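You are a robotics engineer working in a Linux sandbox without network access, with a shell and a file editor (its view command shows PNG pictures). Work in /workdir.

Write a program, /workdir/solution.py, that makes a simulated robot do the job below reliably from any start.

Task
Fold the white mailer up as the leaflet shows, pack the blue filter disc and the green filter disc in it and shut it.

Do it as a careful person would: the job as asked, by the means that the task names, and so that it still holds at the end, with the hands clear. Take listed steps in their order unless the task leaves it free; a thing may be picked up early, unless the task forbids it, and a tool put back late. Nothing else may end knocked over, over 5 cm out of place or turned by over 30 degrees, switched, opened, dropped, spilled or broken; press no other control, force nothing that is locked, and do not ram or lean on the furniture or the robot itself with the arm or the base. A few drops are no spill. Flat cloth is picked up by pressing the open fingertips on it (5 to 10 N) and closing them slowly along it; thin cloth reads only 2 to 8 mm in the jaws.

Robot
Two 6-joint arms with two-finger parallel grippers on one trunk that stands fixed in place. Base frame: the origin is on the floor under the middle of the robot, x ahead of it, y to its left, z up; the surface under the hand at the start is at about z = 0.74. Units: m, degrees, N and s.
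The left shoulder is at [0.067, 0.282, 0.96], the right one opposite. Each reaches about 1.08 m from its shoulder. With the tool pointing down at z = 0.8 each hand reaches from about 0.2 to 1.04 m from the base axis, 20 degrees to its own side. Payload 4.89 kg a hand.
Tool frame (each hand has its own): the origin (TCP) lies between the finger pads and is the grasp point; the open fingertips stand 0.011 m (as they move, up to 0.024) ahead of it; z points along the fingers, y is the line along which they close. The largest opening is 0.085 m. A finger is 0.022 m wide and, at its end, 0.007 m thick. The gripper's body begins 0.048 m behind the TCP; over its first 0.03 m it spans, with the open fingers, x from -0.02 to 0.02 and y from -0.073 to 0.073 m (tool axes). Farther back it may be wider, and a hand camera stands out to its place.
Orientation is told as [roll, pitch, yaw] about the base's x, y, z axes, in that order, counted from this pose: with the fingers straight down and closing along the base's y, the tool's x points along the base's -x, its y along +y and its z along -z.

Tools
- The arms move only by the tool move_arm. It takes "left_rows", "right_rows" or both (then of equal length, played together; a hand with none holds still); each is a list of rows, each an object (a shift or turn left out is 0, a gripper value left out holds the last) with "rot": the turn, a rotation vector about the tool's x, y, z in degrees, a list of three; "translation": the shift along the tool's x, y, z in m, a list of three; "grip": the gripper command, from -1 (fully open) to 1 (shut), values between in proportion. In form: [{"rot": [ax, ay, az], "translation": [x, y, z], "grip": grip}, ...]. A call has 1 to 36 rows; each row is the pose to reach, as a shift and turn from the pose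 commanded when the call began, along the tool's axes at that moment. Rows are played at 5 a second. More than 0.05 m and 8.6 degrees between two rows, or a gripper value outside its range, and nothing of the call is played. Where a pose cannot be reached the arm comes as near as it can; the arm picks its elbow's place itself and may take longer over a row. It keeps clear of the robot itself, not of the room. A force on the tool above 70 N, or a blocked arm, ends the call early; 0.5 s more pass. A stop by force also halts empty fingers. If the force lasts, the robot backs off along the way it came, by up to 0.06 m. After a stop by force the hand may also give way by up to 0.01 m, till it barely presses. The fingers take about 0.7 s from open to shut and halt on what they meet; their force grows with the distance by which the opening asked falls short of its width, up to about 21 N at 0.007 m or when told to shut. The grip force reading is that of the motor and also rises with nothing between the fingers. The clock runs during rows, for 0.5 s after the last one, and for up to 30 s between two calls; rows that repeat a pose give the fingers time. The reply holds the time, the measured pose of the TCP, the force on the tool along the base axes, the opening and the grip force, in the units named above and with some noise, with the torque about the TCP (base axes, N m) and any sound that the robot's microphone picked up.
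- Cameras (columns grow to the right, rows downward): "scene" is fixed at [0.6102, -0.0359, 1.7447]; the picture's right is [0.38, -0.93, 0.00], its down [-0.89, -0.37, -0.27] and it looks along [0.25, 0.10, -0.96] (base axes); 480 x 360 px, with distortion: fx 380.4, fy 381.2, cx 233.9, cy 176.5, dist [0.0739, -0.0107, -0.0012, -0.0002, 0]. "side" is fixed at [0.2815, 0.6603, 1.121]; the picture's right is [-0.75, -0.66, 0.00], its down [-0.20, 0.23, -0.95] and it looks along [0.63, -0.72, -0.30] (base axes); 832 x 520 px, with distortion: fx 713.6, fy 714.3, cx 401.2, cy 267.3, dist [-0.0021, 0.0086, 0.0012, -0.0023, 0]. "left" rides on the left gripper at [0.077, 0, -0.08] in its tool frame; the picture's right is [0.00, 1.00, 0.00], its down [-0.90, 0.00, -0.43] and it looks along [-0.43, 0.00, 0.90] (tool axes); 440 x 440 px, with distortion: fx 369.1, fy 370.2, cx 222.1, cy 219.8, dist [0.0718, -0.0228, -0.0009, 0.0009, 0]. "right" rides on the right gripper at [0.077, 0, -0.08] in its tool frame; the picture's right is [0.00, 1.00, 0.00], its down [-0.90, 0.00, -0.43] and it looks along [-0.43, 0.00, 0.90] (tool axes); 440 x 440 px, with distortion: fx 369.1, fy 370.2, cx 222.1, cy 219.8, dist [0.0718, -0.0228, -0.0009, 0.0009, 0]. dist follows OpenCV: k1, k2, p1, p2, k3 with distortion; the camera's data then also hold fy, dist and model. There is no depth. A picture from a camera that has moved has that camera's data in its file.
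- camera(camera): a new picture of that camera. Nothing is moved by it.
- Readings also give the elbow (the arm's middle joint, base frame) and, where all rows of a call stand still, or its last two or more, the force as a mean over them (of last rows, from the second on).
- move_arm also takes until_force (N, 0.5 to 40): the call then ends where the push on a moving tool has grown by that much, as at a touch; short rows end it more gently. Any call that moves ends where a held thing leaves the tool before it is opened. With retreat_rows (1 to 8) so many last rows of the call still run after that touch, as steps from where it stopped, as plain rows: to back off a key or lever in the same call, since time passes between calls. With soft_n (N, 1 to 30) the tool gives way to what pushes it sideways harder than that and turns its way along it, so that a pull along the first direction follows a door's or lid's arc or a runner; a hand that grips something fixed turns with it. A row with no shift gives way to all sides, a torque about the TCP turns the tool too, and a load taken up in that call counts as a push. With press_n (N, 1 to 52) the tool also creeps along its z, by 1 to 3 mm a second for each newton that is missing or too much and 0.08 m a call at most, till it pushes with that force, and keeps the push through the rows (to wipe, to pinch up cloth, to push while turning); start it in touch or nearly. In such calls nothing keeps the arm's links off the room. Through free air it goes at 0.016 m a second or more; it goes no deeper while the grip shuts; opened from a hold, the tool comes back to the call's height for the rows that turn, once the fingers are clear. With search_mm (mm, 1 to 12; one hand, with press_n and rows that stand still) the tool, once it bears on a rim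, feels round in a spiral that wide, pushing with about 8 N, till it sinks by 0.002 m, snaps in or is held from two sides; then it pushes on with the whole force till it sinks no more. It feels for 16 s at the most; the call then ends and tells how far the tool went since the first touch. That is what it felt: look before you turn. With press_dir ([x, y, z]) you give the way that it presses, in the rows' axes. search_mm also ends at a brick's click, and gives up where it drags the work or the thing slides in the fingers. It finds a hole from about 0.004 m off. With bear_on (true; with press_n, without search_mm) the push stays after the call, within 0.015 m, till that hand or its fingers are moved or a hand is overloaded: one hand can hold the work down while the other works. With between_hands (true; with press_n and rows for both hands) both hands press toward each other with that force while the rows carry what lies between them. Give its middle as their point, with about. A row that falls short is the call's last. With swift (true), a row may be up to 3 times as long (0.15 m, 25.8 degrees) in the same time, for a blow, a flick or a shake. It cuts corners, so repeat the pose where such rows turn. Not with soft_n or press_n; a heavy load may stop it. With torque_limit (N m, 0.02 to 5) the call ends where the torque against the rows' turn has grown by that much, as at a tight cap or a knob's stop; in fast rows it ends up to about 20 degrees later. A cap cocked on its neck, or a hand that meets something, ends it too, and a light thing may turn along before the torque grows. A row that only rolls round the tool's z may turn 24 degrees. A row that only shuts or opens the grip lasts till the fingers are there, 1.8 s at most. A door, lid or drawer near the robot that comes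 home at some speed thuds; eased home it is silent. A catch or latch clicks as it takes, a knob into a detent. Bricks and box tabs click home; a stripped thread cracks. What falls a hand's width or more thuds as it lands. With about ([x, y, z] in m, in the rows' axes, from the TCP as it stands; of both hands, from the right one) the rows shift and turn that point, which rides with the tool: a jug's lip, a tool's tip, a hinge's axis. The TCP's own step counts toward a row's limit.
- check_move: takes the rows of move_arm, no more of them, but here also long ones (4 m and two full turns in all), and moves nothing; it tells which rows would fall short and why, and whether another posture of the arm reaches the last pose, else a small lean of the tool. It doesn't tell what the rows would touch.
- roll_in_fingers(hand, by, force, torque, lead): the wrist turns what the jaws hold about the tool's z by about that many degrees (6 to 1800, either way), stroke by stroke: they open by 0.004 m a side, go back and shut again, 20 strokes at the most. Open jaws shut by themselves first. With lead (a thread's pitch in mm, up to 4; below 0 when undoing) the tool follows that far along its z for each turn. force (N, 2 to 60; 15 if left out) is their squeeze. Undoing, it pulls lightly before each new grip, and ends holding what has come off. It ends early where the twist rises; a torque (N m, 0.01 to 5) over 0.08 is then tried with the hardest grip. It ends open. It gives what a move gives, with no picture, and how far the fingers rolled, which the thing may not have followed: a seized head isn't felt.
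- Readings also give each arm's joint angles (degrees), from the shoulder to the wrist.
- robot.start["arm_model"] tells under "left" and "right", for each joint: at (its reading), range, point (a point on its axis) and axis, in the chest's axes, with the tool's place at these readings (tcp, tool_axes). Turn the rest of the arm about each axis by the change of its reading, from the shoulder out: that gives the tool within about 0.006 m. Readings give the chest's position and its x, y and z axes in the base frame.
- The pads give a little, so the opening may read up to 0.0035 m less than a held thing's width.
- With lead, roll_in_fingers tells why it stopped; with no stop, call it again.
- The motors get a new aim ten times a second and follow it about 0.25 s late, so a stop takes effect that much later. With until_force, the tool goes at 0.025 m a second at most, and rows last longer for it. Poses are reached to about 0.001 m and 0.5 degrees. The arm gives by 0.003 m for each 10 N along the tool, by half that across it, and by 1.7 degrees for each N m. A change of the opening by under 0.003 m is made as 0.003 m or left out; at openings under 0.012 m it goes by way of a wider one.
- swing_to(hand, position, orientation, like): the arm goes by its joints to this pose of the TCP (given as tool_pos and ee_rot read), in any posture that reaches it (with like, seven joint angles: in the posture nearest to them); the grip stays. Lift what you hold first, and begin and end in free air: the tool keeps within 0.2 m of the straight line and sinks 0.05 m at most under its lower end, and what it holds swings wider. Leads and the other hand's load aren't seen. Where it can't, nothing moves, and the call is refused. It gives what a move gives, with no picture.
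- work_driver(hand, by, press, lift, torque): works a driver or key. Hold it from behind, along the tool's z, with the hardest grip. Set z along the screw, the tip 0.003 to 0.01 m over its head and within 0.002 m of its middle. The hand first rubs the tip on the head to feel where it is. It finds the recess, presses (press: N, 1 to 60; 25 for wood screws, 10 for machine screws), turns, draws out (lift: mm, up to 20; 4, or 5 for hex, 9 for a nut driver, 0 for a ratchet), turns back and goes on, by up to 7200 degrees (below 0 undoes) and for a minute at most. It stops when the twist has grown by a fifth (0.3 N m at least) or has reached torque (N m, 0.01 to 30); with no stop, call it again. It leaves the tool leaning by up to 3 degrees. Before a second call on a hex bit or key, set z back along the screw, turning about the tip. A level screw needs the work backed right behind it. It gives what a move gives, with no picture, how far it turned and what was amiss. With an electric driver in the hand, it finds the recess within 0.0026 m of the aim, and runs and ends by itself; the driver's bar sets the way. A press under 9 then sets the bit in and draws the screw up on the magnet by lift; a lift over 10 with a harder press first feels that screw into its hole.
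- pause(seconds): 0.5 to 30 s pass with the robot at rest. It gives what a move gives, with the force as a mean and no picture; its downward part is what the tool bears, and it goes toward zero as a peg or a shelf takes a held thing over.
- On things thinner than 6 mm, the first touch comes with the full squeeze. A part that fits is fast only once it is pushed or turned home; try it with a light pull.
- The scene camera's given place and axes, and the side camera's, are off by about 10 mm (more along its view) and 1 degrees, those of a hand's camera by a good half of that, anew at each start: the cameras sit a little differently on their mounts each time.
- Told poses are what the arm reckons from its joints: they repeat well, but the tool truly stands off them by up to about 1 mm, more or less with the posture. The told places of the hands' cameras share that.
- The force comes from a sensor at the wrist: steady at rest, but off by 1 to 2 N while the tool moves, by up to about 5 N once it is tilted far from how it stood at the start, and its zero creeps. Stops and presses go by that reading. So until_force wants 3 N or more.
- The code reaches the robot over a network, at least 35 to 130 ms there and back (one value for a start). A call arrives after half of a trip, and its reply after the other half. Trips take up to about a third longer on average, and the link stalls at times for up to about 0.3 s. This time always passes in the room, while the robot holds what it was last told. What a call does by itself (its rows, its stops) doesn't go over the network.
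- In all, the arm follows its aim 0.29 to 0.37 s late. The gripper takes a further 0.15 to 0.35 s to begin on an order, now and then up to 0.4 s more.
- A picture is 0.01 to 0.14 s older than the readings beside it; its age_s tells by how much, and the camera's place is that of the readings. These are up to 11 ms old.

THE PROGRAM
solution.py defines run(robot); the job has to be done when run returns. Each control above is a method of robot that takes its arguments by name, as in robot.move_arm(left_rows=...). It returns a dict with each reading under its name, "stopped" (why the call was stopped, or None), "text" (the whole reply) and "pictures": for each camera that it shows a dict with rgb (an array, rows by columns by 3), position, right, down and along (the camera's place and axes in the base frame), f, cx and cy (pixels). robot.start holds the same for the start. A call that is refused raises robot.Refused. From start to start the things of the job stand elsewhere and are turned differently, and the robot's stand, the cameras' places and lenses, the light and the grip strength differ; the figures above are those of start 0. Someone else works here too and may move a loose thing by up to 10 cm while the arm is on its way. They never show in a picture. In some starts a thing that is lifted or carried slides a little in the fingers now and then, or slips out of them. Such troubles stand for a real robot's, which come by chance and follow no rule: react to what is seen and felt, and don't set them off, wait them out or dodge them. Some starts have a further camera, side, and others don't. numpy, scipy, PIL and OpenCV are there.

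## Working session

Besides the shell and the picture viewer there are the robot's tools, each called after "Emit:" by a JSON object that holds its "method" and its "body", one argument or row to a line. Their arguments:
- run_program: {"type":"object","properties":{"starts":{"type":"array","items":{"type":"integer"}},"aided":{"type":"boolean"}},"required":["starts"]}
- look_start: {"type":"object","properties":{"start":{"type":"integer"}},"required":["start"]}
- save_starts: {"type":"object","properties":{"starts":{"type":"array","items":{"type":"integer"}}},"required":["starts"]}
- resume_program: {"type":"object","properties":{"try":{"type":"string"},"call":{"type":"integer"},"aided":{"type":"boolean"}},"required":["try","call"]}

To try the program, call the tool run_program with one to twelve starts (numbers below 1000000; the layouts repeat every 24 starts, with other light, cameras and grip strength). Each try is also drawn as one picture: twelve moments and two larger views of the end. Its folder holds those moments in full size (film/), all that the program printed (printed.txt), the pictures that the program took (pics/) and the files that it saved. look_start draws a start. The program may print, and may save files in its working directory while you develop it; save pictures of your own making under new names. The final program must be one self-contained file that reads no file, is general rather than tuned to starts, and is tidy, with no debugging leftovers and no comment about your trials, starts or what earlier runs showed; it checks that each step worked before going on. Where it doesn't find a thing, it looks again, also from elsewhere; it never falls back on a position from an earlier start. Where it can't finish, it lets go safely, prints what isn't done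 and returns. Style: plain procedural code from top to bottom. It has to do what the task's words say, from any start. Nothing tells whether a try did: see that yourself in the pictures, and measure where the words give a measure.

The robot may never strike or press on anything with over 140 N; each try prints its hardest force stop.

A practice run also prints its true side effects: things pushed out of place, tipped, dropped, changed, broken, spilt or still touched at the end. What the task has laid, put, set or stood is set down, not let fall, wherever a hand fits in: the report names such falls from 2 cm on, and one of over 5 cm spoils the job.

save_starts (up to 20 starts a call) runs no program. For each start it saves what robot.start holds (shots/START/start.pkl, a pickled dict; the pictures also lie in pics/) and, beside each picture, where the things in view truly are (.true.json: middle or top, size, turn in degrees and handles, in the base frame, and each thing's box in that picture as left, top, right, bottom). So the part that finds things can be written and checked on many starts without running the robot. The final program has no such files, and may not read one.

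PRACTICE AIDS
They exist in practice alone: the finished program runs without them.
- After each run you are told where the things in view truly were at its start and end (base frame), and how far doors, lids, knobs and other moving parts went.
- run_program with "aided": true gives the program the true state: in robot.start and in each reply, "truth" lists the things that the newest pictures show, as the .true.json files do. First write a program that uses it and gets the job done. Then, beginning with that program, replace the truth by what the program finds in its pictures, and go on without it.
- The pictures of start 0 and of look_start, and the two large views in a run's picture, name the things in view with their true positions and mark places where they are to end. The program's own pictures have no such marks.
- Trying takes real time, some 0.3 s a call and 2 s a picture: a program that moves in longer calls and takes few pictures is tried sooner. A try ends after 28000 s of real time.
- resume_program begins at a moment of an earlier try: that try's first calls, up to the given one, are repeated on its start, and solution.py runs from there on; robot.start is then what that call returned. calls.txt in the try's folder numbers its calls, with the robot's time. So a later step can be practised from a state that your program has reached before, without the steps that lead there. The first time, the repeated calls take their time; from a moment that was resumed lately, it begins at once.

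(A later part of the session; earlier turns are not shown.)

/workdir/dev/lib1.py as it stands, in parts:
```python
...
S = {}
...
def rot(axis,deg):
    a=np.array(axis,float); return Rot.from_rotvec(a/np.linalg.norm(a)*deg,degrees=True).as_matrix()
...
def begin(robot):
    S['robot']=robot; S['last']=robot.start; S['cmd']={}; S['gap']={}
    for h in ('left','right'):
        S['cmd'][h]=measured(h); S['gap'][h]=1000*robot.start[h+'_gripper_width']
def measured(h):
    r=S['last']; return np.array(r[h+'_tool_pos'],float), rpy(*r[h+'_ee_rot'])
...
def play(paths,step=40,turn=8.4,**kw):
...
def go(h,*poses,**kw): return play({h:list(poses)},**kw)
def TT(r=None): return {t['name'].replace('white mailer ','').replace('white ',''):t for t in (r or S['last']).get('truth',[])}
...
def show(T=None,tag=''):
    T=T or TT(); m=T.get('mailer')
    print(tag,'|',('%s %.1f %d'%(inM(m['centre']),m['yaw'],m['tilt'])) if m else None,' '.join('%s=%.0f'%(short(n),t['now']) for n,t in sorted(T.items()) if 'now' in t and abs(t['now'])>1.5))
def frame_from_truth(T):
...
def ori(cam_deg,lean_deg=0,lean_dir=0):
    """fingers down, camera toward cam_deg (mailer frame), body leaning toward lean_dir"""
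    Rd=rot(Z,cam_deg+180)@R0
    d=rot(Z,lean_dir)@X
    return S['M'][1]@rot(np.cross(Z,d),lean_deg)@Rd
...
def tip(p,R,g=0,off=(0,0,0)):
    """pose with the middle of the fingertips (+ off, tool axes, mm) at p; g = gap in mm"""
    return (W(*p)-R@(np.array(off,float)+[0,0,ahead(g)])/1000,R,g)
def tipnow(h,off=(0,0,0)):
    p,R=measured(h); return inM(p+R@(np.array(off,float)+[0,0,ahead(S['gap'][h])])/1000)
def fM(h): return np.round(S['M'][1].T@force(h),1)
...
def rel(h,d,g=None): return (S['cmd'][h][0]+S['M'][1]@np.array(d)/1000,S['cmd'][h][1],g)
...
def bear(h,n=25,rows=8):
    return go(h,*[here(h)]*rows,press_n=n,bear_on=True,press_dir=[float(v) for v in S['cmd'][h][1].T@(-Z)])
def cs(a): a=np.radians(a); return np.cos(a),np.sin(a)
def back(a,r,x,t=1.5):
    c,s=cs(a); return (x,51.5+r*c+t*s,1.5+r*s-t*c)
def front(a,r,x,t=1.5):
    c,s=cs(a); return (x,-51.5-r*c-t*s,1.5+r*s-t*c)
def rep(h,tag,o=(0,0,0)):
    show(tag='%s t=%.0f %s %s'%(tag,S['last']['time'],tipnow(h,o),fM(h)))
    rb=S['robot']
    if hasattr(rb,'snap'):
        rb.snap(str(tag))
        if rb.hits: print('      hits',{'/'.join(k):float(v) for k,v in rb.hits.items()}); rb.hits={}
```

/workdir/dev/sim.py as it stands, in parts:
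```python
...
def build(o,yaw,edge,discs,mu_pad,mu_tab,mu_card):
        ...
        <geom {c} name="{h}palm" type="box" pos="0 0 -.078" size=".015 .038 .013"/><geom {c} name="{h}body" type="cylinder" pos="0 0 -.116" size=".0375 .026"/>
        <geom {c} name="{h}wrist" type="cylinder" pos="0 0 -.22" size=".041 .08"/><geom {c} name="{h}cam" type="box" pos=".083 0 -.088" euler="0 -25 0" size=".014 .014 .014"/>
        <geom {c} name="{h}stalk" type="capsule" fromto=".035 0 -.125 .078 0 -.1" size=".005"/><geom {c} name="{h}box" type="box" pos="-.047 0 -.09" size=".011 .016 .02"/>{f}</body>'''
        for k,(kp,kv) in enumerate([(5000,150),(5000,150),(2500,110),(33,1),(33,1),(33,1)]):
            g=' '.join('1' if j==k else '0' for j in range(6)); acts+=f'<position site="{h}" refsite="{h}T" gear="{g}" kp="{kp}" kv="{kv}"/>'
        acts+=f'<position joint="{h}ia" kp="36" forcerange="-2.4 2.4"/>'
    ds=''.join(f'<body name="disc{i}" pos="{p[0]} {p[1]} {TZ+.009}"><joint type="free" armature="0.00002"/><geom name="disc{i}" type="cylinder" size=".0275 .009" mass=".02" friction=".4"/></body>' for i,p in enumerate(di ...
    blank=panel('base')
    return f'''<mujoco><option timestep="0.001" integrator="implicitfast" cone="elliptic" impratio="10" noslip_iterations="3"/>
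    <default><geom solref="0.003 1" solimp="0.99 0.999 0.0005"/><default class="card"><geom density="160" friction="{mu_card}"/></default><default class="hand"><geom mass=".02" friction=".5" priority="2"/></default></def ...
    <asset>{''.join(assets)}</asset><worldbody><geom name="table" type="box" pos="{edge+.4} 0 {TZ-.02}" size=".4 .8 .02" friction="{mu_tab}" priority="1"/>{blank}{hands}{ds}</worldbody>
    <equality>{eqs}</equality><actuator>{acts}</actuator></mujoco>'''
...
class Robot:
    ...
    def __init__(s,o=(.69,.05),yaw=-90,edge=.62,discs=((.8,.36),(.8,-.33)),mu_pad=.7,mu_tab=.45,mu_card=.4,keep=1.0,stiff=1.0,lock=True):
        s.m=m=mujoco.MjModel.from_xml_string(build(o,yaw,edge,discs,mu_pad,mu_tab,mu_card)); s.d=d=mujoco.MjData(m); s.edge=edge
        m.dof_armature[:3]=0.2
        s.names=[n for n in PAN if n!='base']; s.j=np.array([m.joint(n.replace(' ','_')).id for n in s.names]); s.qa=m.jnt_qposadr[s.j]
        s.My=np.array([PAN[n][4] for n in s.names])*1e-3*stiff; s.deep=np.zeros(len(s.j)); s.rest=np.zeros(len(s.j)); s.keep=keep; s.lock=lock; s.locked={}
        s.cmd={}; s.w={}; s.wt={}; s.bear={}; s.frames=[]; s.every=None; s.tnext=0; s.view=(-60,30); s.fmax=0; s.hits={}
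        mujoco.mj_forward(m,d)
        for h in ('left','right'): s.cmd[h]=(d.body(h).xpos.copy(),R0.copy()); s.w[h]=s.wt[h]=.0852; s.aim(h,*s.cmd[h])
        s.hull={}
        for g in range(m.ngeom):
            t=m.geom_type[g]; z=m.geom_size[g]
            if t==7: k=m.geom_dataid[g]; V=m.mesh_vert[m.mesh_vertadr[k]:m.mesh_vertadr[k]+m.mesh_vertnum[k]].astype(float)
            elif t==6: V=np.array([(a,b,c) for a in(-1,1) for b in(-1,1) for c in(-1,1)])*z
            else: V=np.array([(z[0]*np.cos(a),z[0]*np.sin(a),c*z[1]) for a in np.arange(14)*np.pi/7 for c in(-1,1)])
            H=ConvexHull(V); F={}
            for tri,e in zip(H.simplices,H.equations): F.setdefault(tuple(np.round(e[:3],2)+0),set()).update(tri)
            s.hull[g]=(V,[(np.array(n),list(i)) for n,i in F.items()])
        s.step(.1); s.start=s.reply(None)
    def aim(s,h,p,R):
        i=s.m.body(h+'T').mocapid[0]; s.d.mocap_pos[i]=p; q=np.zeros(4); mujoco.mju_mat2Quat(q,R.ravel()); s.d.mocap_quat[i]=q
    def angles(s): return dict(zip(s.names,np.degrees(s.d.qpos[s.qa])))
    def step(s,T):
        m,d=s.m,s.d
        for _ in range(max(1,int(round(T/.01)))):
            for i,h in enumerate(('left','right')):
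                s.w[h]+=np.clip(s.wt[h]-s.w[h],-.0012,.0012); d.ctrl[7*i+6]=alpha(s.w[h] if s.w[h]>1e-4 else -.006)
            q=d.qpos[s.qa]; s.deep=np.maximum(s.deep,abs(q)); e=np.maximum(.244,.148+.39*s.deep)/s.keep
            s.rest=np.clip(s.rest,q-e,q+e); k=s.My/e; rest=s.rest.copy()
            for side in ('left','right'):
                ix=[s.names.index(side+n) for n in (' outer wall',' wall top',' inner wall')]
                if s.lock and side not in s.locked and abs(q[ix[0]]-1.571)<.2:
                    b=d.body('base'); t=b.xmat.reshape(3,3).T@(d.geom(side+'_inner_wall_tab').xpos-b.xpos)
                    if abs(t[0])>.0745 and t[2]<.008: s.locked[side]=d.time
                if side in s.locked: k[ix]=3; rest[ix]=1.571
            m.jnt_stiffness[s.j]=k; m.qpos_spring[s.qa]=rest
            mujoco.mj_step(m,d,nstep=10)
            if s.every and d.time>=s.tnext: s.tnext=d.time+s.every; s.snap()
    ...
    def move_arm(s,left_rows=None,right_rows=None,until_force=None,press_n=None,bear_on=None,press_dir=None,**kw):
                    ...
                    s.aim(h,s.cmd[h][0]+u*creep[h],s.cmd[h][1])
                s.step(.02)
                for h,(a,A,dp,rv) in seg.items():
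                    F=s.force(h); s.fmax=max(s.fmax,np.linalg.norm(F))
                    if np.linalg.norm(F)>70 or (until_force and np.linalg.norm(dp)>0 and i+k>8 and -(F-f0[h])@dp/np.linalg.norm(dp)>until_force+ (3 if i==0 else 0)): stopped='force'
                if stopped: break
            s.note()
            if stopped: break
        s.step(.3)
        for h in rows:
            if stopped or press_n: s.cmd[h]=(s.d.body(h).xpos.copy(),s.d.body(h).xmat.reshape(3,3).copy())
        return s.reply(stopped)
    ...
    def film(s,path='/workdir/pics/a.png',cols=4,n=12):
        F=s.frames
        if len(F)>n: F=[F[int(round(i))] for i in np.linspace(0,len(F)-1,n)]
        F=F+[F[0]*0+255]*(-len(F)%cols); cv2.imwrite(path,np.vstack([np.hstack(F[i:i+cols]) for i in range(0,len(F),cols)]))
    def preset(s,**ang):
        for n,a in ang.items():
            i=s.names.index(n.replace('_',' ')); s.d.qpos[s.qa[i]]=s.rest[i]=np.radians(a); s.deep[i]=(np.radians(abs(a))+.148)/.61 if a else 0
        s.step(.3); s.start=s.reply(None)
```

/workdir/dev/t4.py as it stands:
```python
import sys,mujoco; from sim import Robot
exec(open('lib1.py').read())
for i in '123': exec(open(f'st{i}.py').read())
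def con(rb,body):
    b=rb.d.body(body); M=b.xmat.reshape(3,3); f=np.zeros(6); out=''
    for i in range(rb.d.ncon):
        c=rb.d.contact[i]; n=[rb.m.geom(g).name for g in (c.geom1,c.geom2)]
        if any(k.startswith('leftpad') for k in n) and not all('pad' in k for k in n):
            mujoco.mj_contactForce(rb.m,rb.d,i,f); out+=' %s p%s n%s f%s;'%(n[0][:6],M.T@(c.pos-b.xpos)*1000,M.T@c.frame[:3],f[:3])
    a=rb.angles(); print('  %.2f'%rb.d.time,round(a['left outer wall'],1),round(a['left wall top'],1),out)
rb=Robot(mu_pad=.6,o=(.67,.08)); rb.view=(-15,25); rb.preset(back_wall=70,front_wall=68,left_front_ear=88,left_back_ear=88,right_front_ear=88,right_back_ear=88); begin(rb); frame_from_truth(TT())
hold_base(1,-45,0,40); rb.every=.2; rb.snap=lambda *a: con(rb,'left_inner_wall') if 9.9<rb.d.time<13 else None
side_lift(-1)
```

```bash
cd /workdir/dev && sed -i 's/ noslip_iterations="3"//' sim.py && python3 - <<'E'
s=open('sim.py').read()
s=s.replace("i=s.m.body(h+'T').mocapid[0]; s.d.mocap_pos[i]=p; q=np.zeros(4); mujoco.mju_mat2Quat(q,R.ravel()); s.d.mocap_quat[i]=q",
"i=int(h=='right'); q=np.zeros(4); mujoco.mju_mat2Quat(q,R.ravel()); s.tp[i]=p; s.tq[i]=q*(1 if q@s.d.mocap_quat[i]>=0 else -1)")
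s=s.replace("s.cmd={}; s.w={}","s.tp=np.zeros((2,3)); s.tq=np.zeros((2,4)); s.cmd={}; s.w={}")
s=s.replace("        s.hull={}\n","        d.mocap_pos[:]=s.tp; d.mocap_quat[:]=s.tq; s.hull={}\n")
s=s.replace("mujoco.mj_step(m,d,nstep=10)","""for _ in range(5):
                d.mocap_pos+=(s.tp-d.mocap_pos)*.04; d.mocap_quat+=(s.tq-d.mocap_quat)*.04; mujoco.mj_step(m,d,nstep=2)""")
s=s.replace("        s.step(.3)\n        for h in rows:","        s.step(.4)\n        for h in rows:")
open('sim.py','w').write(s)
E
time python3 t4.py 2>&1 | cut -c1-200
```

```text
hold t=5 [46.2  0.1  6. ] [-5.2  5.1 39.5] | [ 0.1 -0.   1.6] -90.0 0 BW=67 FW=68 LBE=88 LFE=88 RBE=88 RFE=87
      hits {'right_front_ear/rightinnb': 0.1}
  10.11 -0.1 0.0  left_i p[-36.4 -46.4   1.5] n[-0.1 -1.   0. ] f[ 2.  -0.1  0.1];
  10.32 -0.2 0.0  left_i p[-36.4 -46.4   1.5] n[-0.1 -1.   0. ] f[ 3.5 -0.2  0.1];
  10.53 -0.2 0.0  left_i p[-36.4 -46.4   1.5] n[-0.1 -1.   0. ] f[ 3.1 -0.1  0.1];
touch t=11 [-193.   -45.8   -0. ] [-0.  -2.9  0. ] | [ 0.3 -0.   1.6] -90.1 0 BW=67 FW=67 LBE=88 LFE=88 RBE=88 RFE=86
  10.56 -0.2 0.1  left_i p[-36.4 -46.4   1.5] n[-0.1 -1.   0. ] f[ 3.1 -0.1  0.1];
      hits {'right_front_ear/rightinnb': 0.2}
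  10.74 -0.2 0.0  left_i p[-36.4 -46.4   1.5] n[-0.1 -1.   0. ] f[ 3.8 -0.6  0.1];
  10.95 -0.1 -0.1  left_i p[-36.4 -46.4   1.5] n[-0.1 -1.   0. ] f[ 4.1 -0.7  0.1];
  11.16 -0.2 0.0  left_i p[-36.4 -46.4   1.5] n[-0.1 -1.   0. ] f[ 4.1 -0.6  0.1];
  11.37 0.4 0.2  left_i p[-36.5 -46.4   1.5] n[-0.1 -1.   0. ] f[ 4.2 -0.6  0.1];
  11.58 1.2 0.5  left_i p[-36.5 -46.4   1.5] n[-0.1 -1.   0. ] f[ 4.  -0.6  0.2];
  11.79 2.5 1.1  left_i p[-36.6 -46.4   1.5] n[-0.1 -1.   0. ] f[ 4.  -0.6  0.3];
  12.00 4.2 1.8  left_i p[-36.6 -46.4   1.5] n[-0.1 -1.   0. ] f[ 4.1 -0.5  0.4];
  12.21 7.1 3.0  left_i p[-36.7 -46.3   1.5] n[-0.1 -1.   0. ] f[ 4.1 -0.6  0.7];
  12.42 10.3 4.2  left_i p[-36.8 -46.3   1.5] n[-0.1 -1.   0. ] f[ 3.8 -0.5  0.9];
  12.63 12.6 5.5  left_i p[-37.2 -46.3   1.5] n[-0.1 -1.   0. ] f[ 3.7 -0.1  1. ];
  12.84 -0.2 0.0 
lifted t=15 [-141.8  -25.8   92.5] [0. 0. 0.] | [0.6 0.7 1.6] -90.6 0 BW=67 FW=67 LBE=88 LFE=88 RBE=88 RFE=86
      hits {'right_front_ear/rightinnb': 0.7}
off t=16 [-181.8  -40.8   62.5] [-0. -0. -0.] | [0.6 0.7 1.6] -90.6 0 BW=67 FW=68 LBE=88 LFE=88 RBE=88 RFE=86
real	0m2.156s
user	0m2.311s
sys	0m0.039s
```

```bash
cd /workdir/dev && sed -i "s/a=rb.angles(); print('  %.2f'%rb.d.time,/hb=rb.d.body('left'); tp=hb.xpos+hb.xmat.reshape(3,3)@[-.011,0,.0242]; a=rb.angles(); print('  %.2f'%rb.d.time,M.T@(tp-b.xpos)*1000,/" t4.py && python3 t4.py 2>&1 | cut -c1-200 | grep left_i; python3 -c "
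from sim import *
r=Robot(); print(r.m.body_invweight0[r.m.body('left_inner_wall').id], r.m.geom('leftpada').friction, r.m.opt.impratio, r.m.opt.cone)"
```

```text
  10.11 [-40.2 -46.4  -1.6] -0.1 0.0  left_i p[-36.4 -46.4   1.5] n[-0.1 -1.   0. ] f[ 2.  -0.1  0.1];
  10.32 [-40.2 -46.4  -1.6] -0.2 0.0  left_i p[-36.4 -46.4   1.5] n[-0.1 -1.   0. ] f[ 3.5 -0.2  0.1];
  10.53 [-40.2 -46.4  -1.6] -0.2 0.0  left_i p[-36.4 -46.4   1.5] n[-0.1 -1.   0. ] f[ 3.1 -0.1  0.1];
  10.56 [-40.2 -46.4  -1.5] -0.2 0.1  left_i p[-36.4 -46.4   1.5] n[-0.1 -1.   0. ] f[ 3.1 -0.1  0.1];
  10.74 [-40.2 -46.4  -1.5] -0.2 0.0  left_i p[-36.4 -46.4   1.5] n[-0.1 -1.   0. ] f[ 3.8 -0.6  0.1];
  10.95 [-40.3 -46.4  -1.5] -0.1 -0.1  left_i p[-36.4 -46.4   1.5] n[-0.1 -1.   0. ] f[ 4.1 -0.7  0.1];
  11.16 [-40.3 -46.4  -1.6] -0.2 0.0  left_i p[-36.4 -46.4   1.5] n[-0.1 -1.   0. ] f[ 4.1 -0.6  0.1];
  11.37 [-40.2 -46.4  -1.6] 0.4 0.2  left_i p[-36.5 -46.4   1.5] n[-0.1 -1.   0. ] f[ 4.2 -0.6  0.1];
  11.58 [-40.2 -46.4  -1.6] 1.2 0.5  left_i p[-36.5 -46.4   1.5] n[-0.1 -1.   0. ] f[ 4.  -0.6  0.2];
  11.79 [-40.1 -46.4  -1.7] 2.5 1.1  left_i p[-36.6 -46.4   1.5] n[-0.1 -1.   0. ] f[ 4.  -0.6  0.3];
  12.00 [-40.  -46.4  -1.8] 4.2 1.8  left_i p[-36.6 -46.4   1.5] n[-0.1 -1.   0. ] f[ 4.1 -0.5  0.4];
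  12.21 [-39.7 -46.4  -1.9] 7.1 3.0  left_i p[-36.7 -46.3   1.5] n[-0.1 -1.   0. ] f[ 4.1 -0.6  0.7];
  12.42 [-39.6 -46.4  -1.7] 10.3 4.2  left_i p[-36.8 -46.3   1.5] n[-0.1 -1.   0. ] f[ 3.8 -0.5  0.9];
  12.63 [-39.8 -46.3  -0. ] 12.6 5.5  left_i p[-37.2 -46.3   1.5] n[-0.1 -1.   0. ] f[ 3.7 -0.1  1. ];
[  42.9121509 4767.8728727] [7.e-01 5.e-03 1.e-04] 10.0 1
```

```bash
cd /workdir/dev && sed -i 's/<default><geom solref="0.003 1" solimp="0.99 0.999 0.0005"\/>/<default><geom solref="0.005 1" solimp="0.95 0.995 0.001"\/>/' sim.py && python3 t4.py 2>&1 | cut -c1-200 | tail -9
```

```text
  12.00 [-40.4 -46.3  -1.6] 3.0 1.5  left_i p[-37.5 -46.3  -1. ] n[-0.1 -1.  -0. ] f[1.3 0.5 0. ]; left_i p[-37.  -46.3   1.5] n[-0.1 -1.   0. ] f[2.1 0.2 0.2];
  12.21 [-40.3 -46.3  -1.7] 4.8 2.5  left_i p[-37.5 -46.3  -0.8] n[-0.1 -1.   0. ] f[ 1.3  0.8 -0.1]; left_i p[-37.1 -46.3   1.5] n[-0.1 -1.   0. ] f[1.9 0.6 0.2];
  12.42 [-40.2 -46.3  -1.7] 7.7 4.0  left_i p[-37.4 -46.3  -0.6] n[-0.1 -1.   0. ] f[ 1.6  0.9 -0. ]; left_i p[-37.3 -46.3   1.5] n[-0.1 -1.   0. ] f[1.9 0.5 0.4];
  12.63 [-40.2 -46.3  -1.5] 10.5 5.6  left_i p[-37.5 -46.3  -0.1] n[-0.1 -1.  -0. ] f[1.4 0.9 0.1]; left_i p[-37.7 -46.3   1.5] n[-0.1 -1.   0. ] f[1.4 0.8 0.3];
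  12.84 [-40.3 -46.3  -0.9] 13.4 7.1  left_i p[-37.8 -46.3   0.7] n[-0.1 -1.   0. ] f[1.7 0.9 0.3]; left_i p[-38.4 -46.2   1.5] n[-0.1 -1.   0. ] f[1.1 0.6 0.2];
lifted t=15 [-141.8  -23.    92.5] [0. 0. 0.] | [1.4 2.  1.4] -91.9 0 BW=67 FW=68 LBE=88 LFE=88 LOW=2 RBE=88 RFE=86
      hits {'right_front_ear/rightinnb': 1.1}
off t=16 [-181.8  -38.    62.5] [-0. -0. -0.] | [1.4 2.  1.4] -91.9 0 BW=67 FW=68 LBE=88 LFE=88 LOW=2 RBE=88 RFE=86
      hits {'right_front_ear/rightinnb': 0.4}
```

```bash
cd /workdir/dev && sed -i 's/<default><geom solref="0.005 1" solimp="0.95 0.995 0.001"\/>/<default><geom solref="0.004 1" solimp="0.98 0.997 0.001"\/>/' sim.py && cat > st1.py <<'E'
def HAND(s): return L if s<0 else Rr
def mo(s,cam,lean=0,d=0):
    """orientation written for the left side (s=-1), mirrored for the right"""
    return ori(cam,lean,d) if s<0 else ori(180-cam,lean,180-d)
def mp(s,x,y,z): return (-s*x,y,z)
def edge_y(x):
    """y of the table's edge in the mailer's frame at this x"""
    o,R=S['M']; return ((S['edge']-o[0])*1000-R[0,0]*x)/R[0,1]
def back_wall(top=130):
    Rh=ori(-90,60,-90); o=(11,0,0); R=ori(90,50,180); e=edge_y(0)
    play({Rr:[tip((0,-85,70),Rh,0,o),tip((0,-85,8),Rh,0,o)],L:[tip((-160,172,100),R),tip((-150,172,25),R)]})
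    go(Rr,tip((0,-82,-14),Rh,0,o),step=6); rep(Rr,'seesaw',o)
    go(L,tip((-140,172,12),R),tip((-105,172,12),R),step=15); rep(L,'under')
    go(Rr,tip((0,-85,8),Rh,0,o),step=6)
    Rh=ori(-90,68,-90)
    go(Rr,tip((0,e+20,25),Rh,0,o),tip((0,e+20,5),Rh,0,o),step=20); bear(Rr,35,6); rep(Rr,'hold',o)
    go(L,*[tip(back(a,120,-105,10),R) for a in range(20,111,10)],step=22); rep(L,110)
    R=ori(90,30,180)
    go(L,tip(back(118,100,-85,10),R),tip(back(120,70,-55,10),R),tip(back(120,48,-45,10),R),tip(back(top,48,-45,10),R),step=12); rep(L,top)
    go(L,*[tip(back(a,r,x,10),R) for a,r,x in((120,55,-50),(115,80,-85),(100,105,-120),(85,120,-165))],step=25); rep(L,'off')
    go(Rr,tip((0,-40,40),Rh,0,o),tip((30,-90,110),Rh,0,o))
def hold_base(s,x=-45,y=10,n=25,R=None):
    h=HAND(s); R=mo(s,-110,20,185) if R is None else R
    go(h,tip(mp(s,x-20,y-15,120),R),tip(mp(s,x,y,40),R),tip(mp(s,x,y,7),R)); bear(h,n,6); rep(h,'hold')
def front_wall(top=130):
    R=ori(-90,45,-90)
    go(L,tip((-45,-160,90),R),tip((-45,-150,-20),R),tip((-45,-108,-30),R)); rep(L,'under')
    go(L,*[tip(front(a,46,-45,13),R) for a in range(0,100,10)],step=15); rep(L,90)
    go(L,*[tip(front(a,46,-45,t),R) for a,t in ((110,8),(120,5),(top,2))],step=8); rep(L,top)
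    go(L,*[tip(front(a,46,-45,13),R) for a in (110,90,70,55)],tip((-60,-120,90),R),step=25); rep(L,'off')
def front_ear(s):
    h=HAND(s); R=mo(s,180,14,180); g=60
    def P(x,yi,z,gg=g): return tip(mp(s,x,yi-gg/2,z),R,gg)
    go(h,P(-120,-105,110),P(-120,-105,20)); rep(h,'behind')
    go(h,P(-116,-52,12),P(-108,-38,12),P(-98,-32,12),step=15); rep(h,'60')
    go(h,P(-66,-30,12),step=12); rep(h,'130')
    go(h,*[tip(mp(s,-62,-52,15),R,44)]*2,tip(mp(s,-62,-53,15),R,30),*[tip(mp(s,-62,-53,15),R,15)]*4); rep(h,'hem')
    go(h,*[tip(mp(s,-62,-56,15),R,55)]*3,tip(mp(s,-70,-60,95),R,55),step=20); rep(h,'off')
def back_ear(s):
    h=HAND(s); R=mo(s,180,38,180)
    def P(x,y,z,R): return tip(mp(s,x,y,z),R)
    go(h,P(-190,20,110,R),P(-180,95,60,R),P(-113,95,22,R)); rep(h,'behind')
    R2=mo(s,200,38,200)
    go(h,P(-113,55,18,R),P(-108,30,16,R2),step=15); rep(h,'50')
    R3=mo(s,230,25,230); R4=mo(s,250,20,260)
    go(h,P(-85,15,14,R3),P(-62,18,12,R4),step=12); rep(h,'110')
    go(h,P(-52,33,10,R4),step=8); rep(h,'150')
    go(h,P(-52,25,40,R4),P(-60,5,100,R4),step=15); rep(h,'off')
def side(a,r,t=1.5):
    c,s=cs(a); return (-83.2-r*c-t*s,1.5+r*s-t*c)
def side_wall(s):
    h=HAND(s); e=edge_y(s*195)
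    def P(x,y,z,lean,g=0):   # inner finger's pad at x,z
        R=mo(s,-90,lean,-90); d=R.T@S['M'][1]@np.array([-s,0,0])
        return tip(mp(s,x,y,z),R,g,(0,np.sign(d[1])*g/2,0))
    y=e-4-11*np.cos(np.radians(55))
    go(h,P(-195,-100,70,55),P(-195,-90,-22,55),P(-195,y,-24,55)); rep(h,'under')
    go(h,P(-195,y,14,55),P(-192,-25,22,55),step=10); rep(h,'up')
    go(h,*[P(side(a,108,9)[0],-25,side(a,108,9)[1],55) for a in range(30,91,10)],step=20); rep(h,90)
    go(h,P(-72,-20,110,48),P(-55,-12,104,40),step=10); rep(h,'45')
    go(h,P(-42,-6,88,30,20),P(-38,0,72,20,45),step=10); rep(h,'90')
    go(h,P(-38,0,55,12,65),step=8); rep(h,'120')
    go(h,P(-40,0,25,8,62),step=8); rep(h,'140')
    R=mo(s,-90,8,-90)
    go(h,*[tip(mp(s,x,0,z),R,g) for x,z,g in ((-74,23,50),(-77,21,38),(-79,19,26),(-80,18,16),(-80,18,9),(-80,18,9),(-80,18,9))]); rep(h,'hem')
    go(h,*[tip(mp(s,-80,0,22),R,40)]*3,tip(mp(s,-80,-10,100),R,40),step=15); rep(h,'off')
E
cat > t3.py <<'E'
import sys,mujoco; from sim import Robot
exec(open('lib1.py').read()); exec(open('st1.py').read())
rb=Robot(mu_pad=.6,o=(.648,.08)); rb.view=(-70,15); begin(rb); frame_from_truth(TT()); S['edge']=.62
back_wall(); rb.frames=rb.frames[:4]
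rb=Robot(mu_pad=.6,o=(.648,.08)); rb.frames=S['robot'].frames; rb.view=(-15,25); rb.preset(back_wall=70,front_wall=68,left_front_ear=88,left_back_ear=88,right_front_ear=88,right_back_ear=88); begin(rb); frame_from_truth(TT())
hold_base(1,-40,0,25); side_wall(-1)
rb.film(n=16)
E
python3 t3.py 2>&1 | cut -c1-260
```

```text
seesaw t=7 [ -0.  -82.1 -13.8] [-0.  -0.1  0.5] | [ 0.  -1.5  9.2] -90.0 16 BW=-2 FW=-2
under t=8 [-105.1  172.    12. ] [-0.3  0.1  0. ] | [ 0.4 -1.6  9.1] -90.3 16 BW=-2 FW=-2
hold t=12 [ 0.  -7.9  2.8] [ 0.2  5.6 35. ] | [ 0.7 -0.4  1.5] -90.5 0 BW=9 LLW=10 L=5
110 t=14 [-105.5   20.1  117.8] [-1.6  1.3  0.1] | [ 0.8 -0.7  1.5] -90.5 0 BW=92 LLW=45 L=7
130 t=17 [-45.   28.3  44.7] [ 0. -0. -0.] | [ 0.8 -0.8  1.5] -90.5 0 BW=44 LLW=37
off t=19 [-165.    71.9  120.2] [-0.  0.  0.] | [ 0.8 -0.9  1.5] -90.5 0 BW=44 LLW=37
hold t=5 [41.  -0.   4.8] [-2.3  1.3 25. ] | [ 0.1 -0.   1.6] -90.0 0 BW=67 FW=68 LBE=88 LFE=88 RBE=88 RFE=88
under t=8 [-195.   -38.3  -24. ] [ 0.  0. -0.] | [ 0.2 -0.   1.6] -90.1 0 BW=67 FW=68 LBE=88 LFE=88 RBE=88 RFE=88
up t=9 [-192.2  -25.4   22. ] [-0.9 -1.4 -0.6] | [0.5 0.9 1.6] -90.7 0 BW=67 FW=68 LBE=88 LFE=88 LIW=6 LOW=19 LWT=7 RBE=88 RFE=88
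90 t=11 [-92.4 -25.2 109.6] [-1.  -0.3  0.4] | [0.5 0.8 1.6] -90.7 0 BW=67 FW=68 LBE=88 LFE=88 LIW=5 LOW=84 LWT=6 RBE=88 RFE=88
45 t=13 [-55.3 -12.4 104.7] [-1.5 -0.6  2. ] | [0.5 0.7 1.6] -90.6 0 BW=65 FW=66 LBE=107 LFE=107 LIW=12 LOW=97 LWT=19 RBE=88 RFE=88
90 t=14 [-60.4  -0.3  72.8] [ 0.2 -1.   2. ] | [0.5 0.7 1.6] -90.6 0 BW=67 FW=68 LBE=89 LFE=89 LIW=12 LOW=89 LWT=77 RBE=88 RFE=88
120 t=15 [-70.3  -0.3  55.8] [ 0.8 -1.2  2.1] | [0.5 0.7 1.6] -90.6 0 BW=67 FW=68 LBE=88 LFE=88 LIW=13 LOW=87 LWT=96 RBE=88 RFE=88
140 t=17 [-70.8  -0.1  25.7] [ 0.9 -0.1  1.7] | [0.5 0.7 1.5] -90.6 0 BW=67 FW=68 LBE=89 LFE=89 LIW=41 LOW=88 LWT=98 RBE=88 RFE=88
hem t=18 [-79.9  -0.1  18.1] [ 0.3 -0.8  0.3] | [0.2 0.2 1.6] -90.2 0 BW=67 FW=68 LBE=90 LFE=90 LIW=90 LOW=90 LWT=90 RBE=88 RFE=88
off t=21 [-80. -10. 100.] [ 0. -0.  0.] | [0.3 0.3 1.6] -90.3 0 BW=67 FW=68 LBE=90 LFE=90 LIW=90 LOW=90 LWT=90 RBE=88 RFE=88
```

View /workdir/pics/a.png

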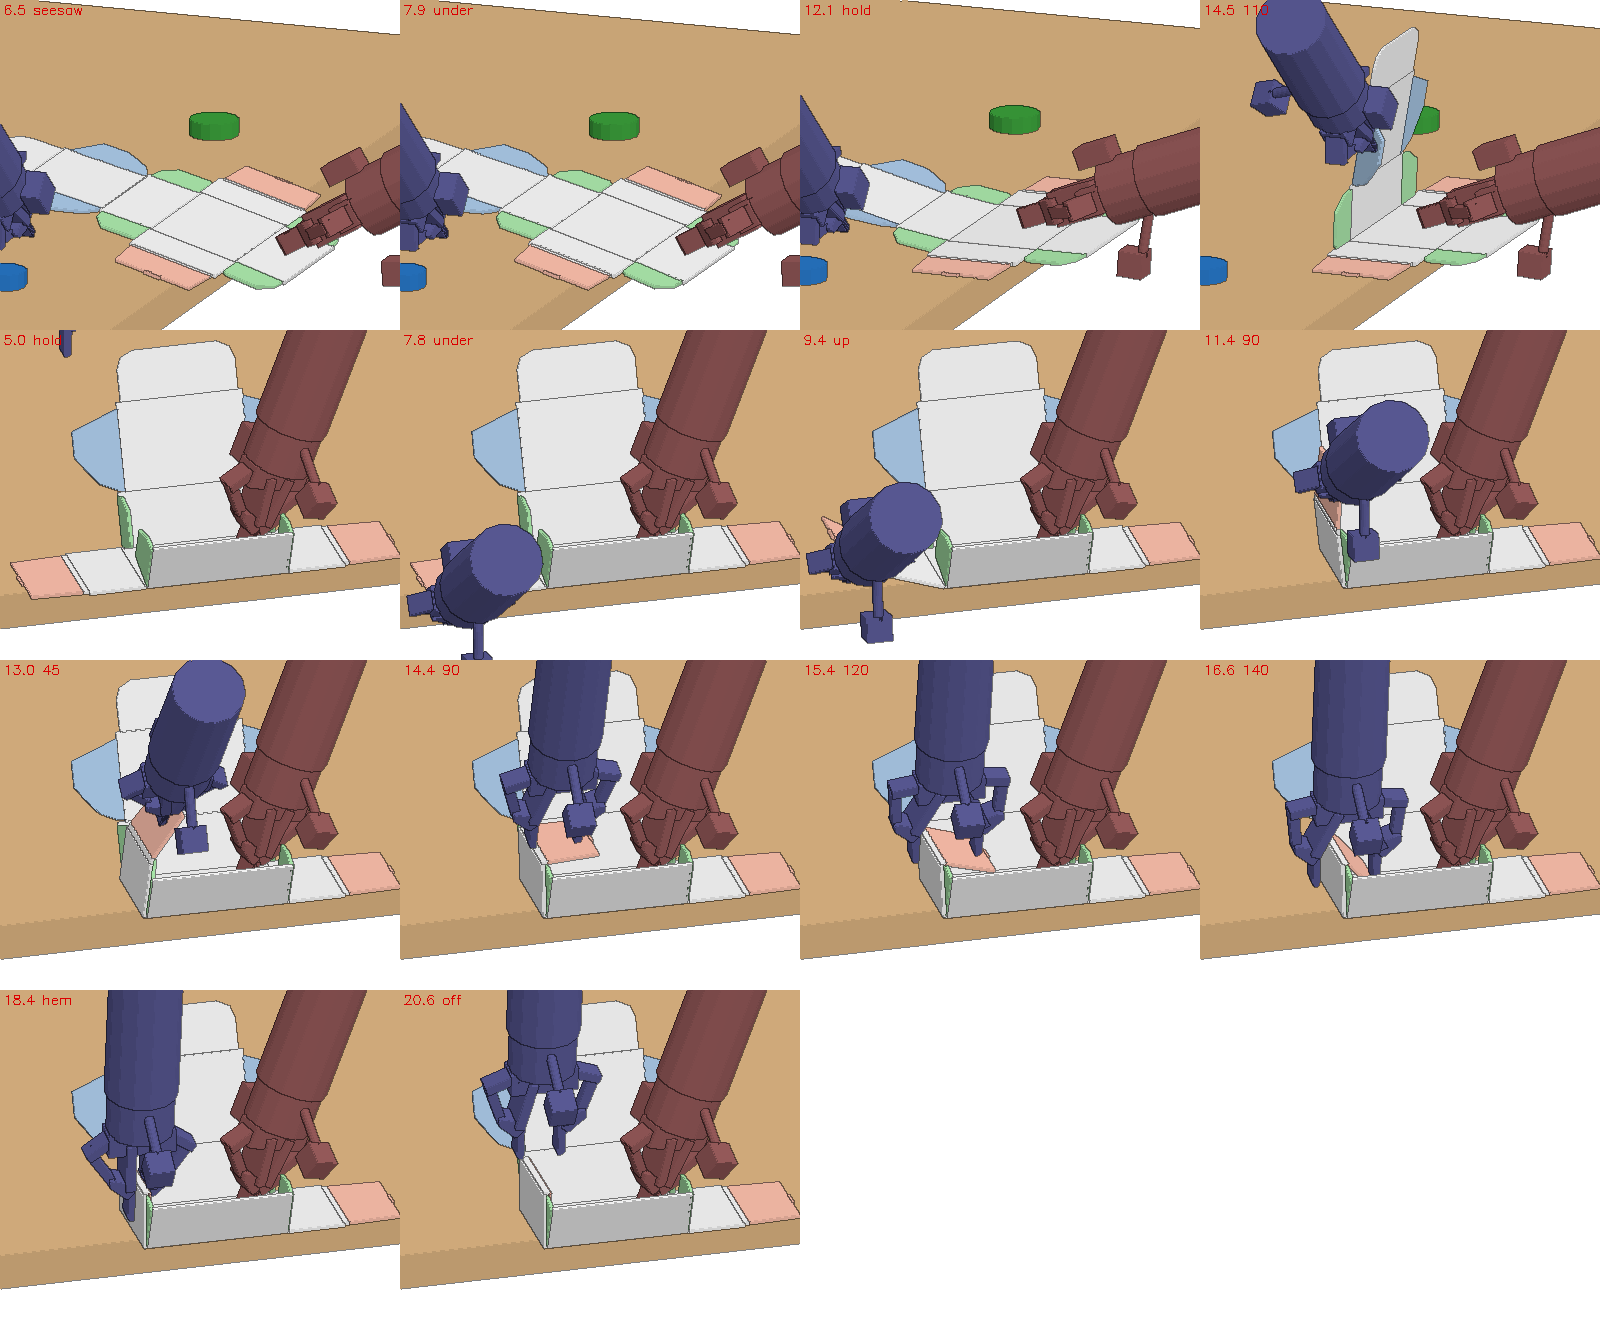

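```bash
cd /workdir/dev && python3 - <<'E'
import json
for s in range(24):
    T=json.load(open(f'../shots/{s}/pics/000_scene.true.json'))
    if isinstance(T,dict): T=T.get('things',T)
    d={t['name']:t for t in T}
    m=d.get('white mailer'); 
    print(s,m['centre'][:2],m['yaw'],[(n[:5],d[n]['centre'][:2]) for n in d if 'disc' in n and 'goal' not in n])
E
cat > e7.py <<'E'
def world(): S['M']=(np.array([0,0,0.74]),np.eye(3))
def find_edge(h,y):
    world(); R=ori(180,45,180); o=(-11,0,0)
    go(h,tip((520,y,120),R,0,o),tip((520,y,-14),R,0,o))
    r=go(h,tip((720,y,-14),R,0,o),step=6,until_force=4); e=tipnow(h,o)[0]; print('edge',h,e,r['stopped'],fM(h),r['time'])
    go(h,rel(h,(-25,0,0)),rel(h,(-25,0,200)))
    return e/1000
def run(robot):
    begin(robot); T=TT(robot.start); show0=T['mailer']; print(show0)
    S['edge']=find_edge(L,400)
    frame_from_truth(T); o,R=S['M']; yaw=np.degrees(np.arctan2(R[1,0],R[0,0]))
    for name,pt,cam in (('base',(0,0),-90),('outer',(-115,0),0)):
        if np.cos(np.radians(yaw+cam))>0: cam+=180
        R=ori(cam)
        go(L,tip(pt+(60,),R,85),tip(pt+(7,),R,85))
        go(L,tip(pt+(-5,),R,85),step=2,until_force=4); go(L,rel(L,(0,0,-3)),step=2); print(name,fM(L),tipnow(L),S['last']['left_wrist_torque'])
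        p,R=S['cmd'][L]; p=measured(L)[0]*[1,1,0]+[0,0,p[2]]
        show(tag='before')
        go(L,(p,rot(Z,-30)@R,None),turn=6); show(tag='turn -30'); print(fM(L),S['last']['left_wrist_torque'])
        go(L,(p+[0,.03,0],rot(Z,-30)@R,None),step=10); show(tag='shift 30'); print(fM(L))
        go(L,rel(L,(0,0,10)),rel(L,(0,0,60)),step=15)
        T=TT(); frame_from_truth(T); o,R=S['M']; yaw=np.degrees(np.arctan2(R[1,0],R[0,0]))
E
cat lib1.py e7.py > ../solution.py
```

```text
0 [0.761, 0.049] -128.0 [('blue ', [0.798, 0.322]), ('green', [0.983, -0.28])]
1 [0.75, 0.016] -117.0 [('blue ', [0.914, 0.296]), ('green', [0.743, -0.3])]
2 [0.856, -0.041] 67.0 [('blue ', [0.899, 0.276]), ('green', [0.812, -0.319])]
3 [0.777, 0.08] -142.0 [('blue ', [0.989, 0.325]), ('green', [0.97, -0.323])]
4 [0.731, 0.006] -87.0 [('blue ', [0.762, 0.321]), ('green', [0.957, -0.314])]
5 [0.807, -0.105] 27.0 [('blue ', [0.897, 0.229]), ('green', [0.885, -0.3])]
6 [0.746, -0.049] -127.0 [('blue ', [0.877, 0.248]), ('green', [0.765, -0.351])]
7 [0.73, -0.092] -64.0 [('blue ', [0.838, 0.248]), ('green', [1.008, -0.294])]
8 [0.72, -0.036] -99.0 [('blue ', [0.788, 0.256]), ('green', [0.91, -0.298])]
9 [0.783, 0.089] -143.0 [('blue ', [0.91, 0.343]), ('green', [0.813, -0.362])]
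10 [0.79, 0.001] 36.0 [('blue ', [0.938, 0.267]), ('green', [0.8, -0.248])]
11 [0.77, 0.009] -81.0 [('blue ', [0.908, 0.245]), ('green', [0.828, -0.292])]
12 [0.757, -0.16] -48.0 [('blue ', [0.806, 0.147]), ('green', [0.978, -0.349])]
13 [0.786, -0.029] -50.0 [('blue ', [0.829, 0.366]), ('green', [0.795, -0.295])]
14 [0.851, -0.139] 95.0 [('blue ', [0.676, 0.078]), ('green', [0.667, -0.366])]
15 [0.812, -0.002] 179.0 [('blue ', [0.885, 0.222]), ('green', [0.776, -0.313])]
16 [0.848, 0.006] 55.0 [('blue ', [0.84, 0.296]), ('green', [0.993, -0.129])]
17 [0.747, 0.025] -94.0 [('blue ', [0.916, 0.245]), ('green', [0.91, -0.199])]
18 [0.738, -0.1] -84.0 [('blue ', [0.832, 0.125]), ('green', [0.956, -0.313])]
19 [0.81, 0.096] 27.0 [('blue ', [0.76, 0.412]), ('green', [1.005, -0.081])]
20 [0.87, -0.033] 80.0 [('blue ', [0.878, 0.249]), ('green', [0.967, -0.303])]
21 [0.783, 0.154] -41.0 [('blue ', [0.727, 0.363]), ('green', [0.869, -0.076])]
22 [0.713, -0.091] -78.0 [('blue ', [0.957, 0.142]), ('green', [0.881, -0.267])]
23 [0.803, 0.085] 163.0 [('blue ', [0.837, 0.273]), ('green', [0.985, -0.275])]
```

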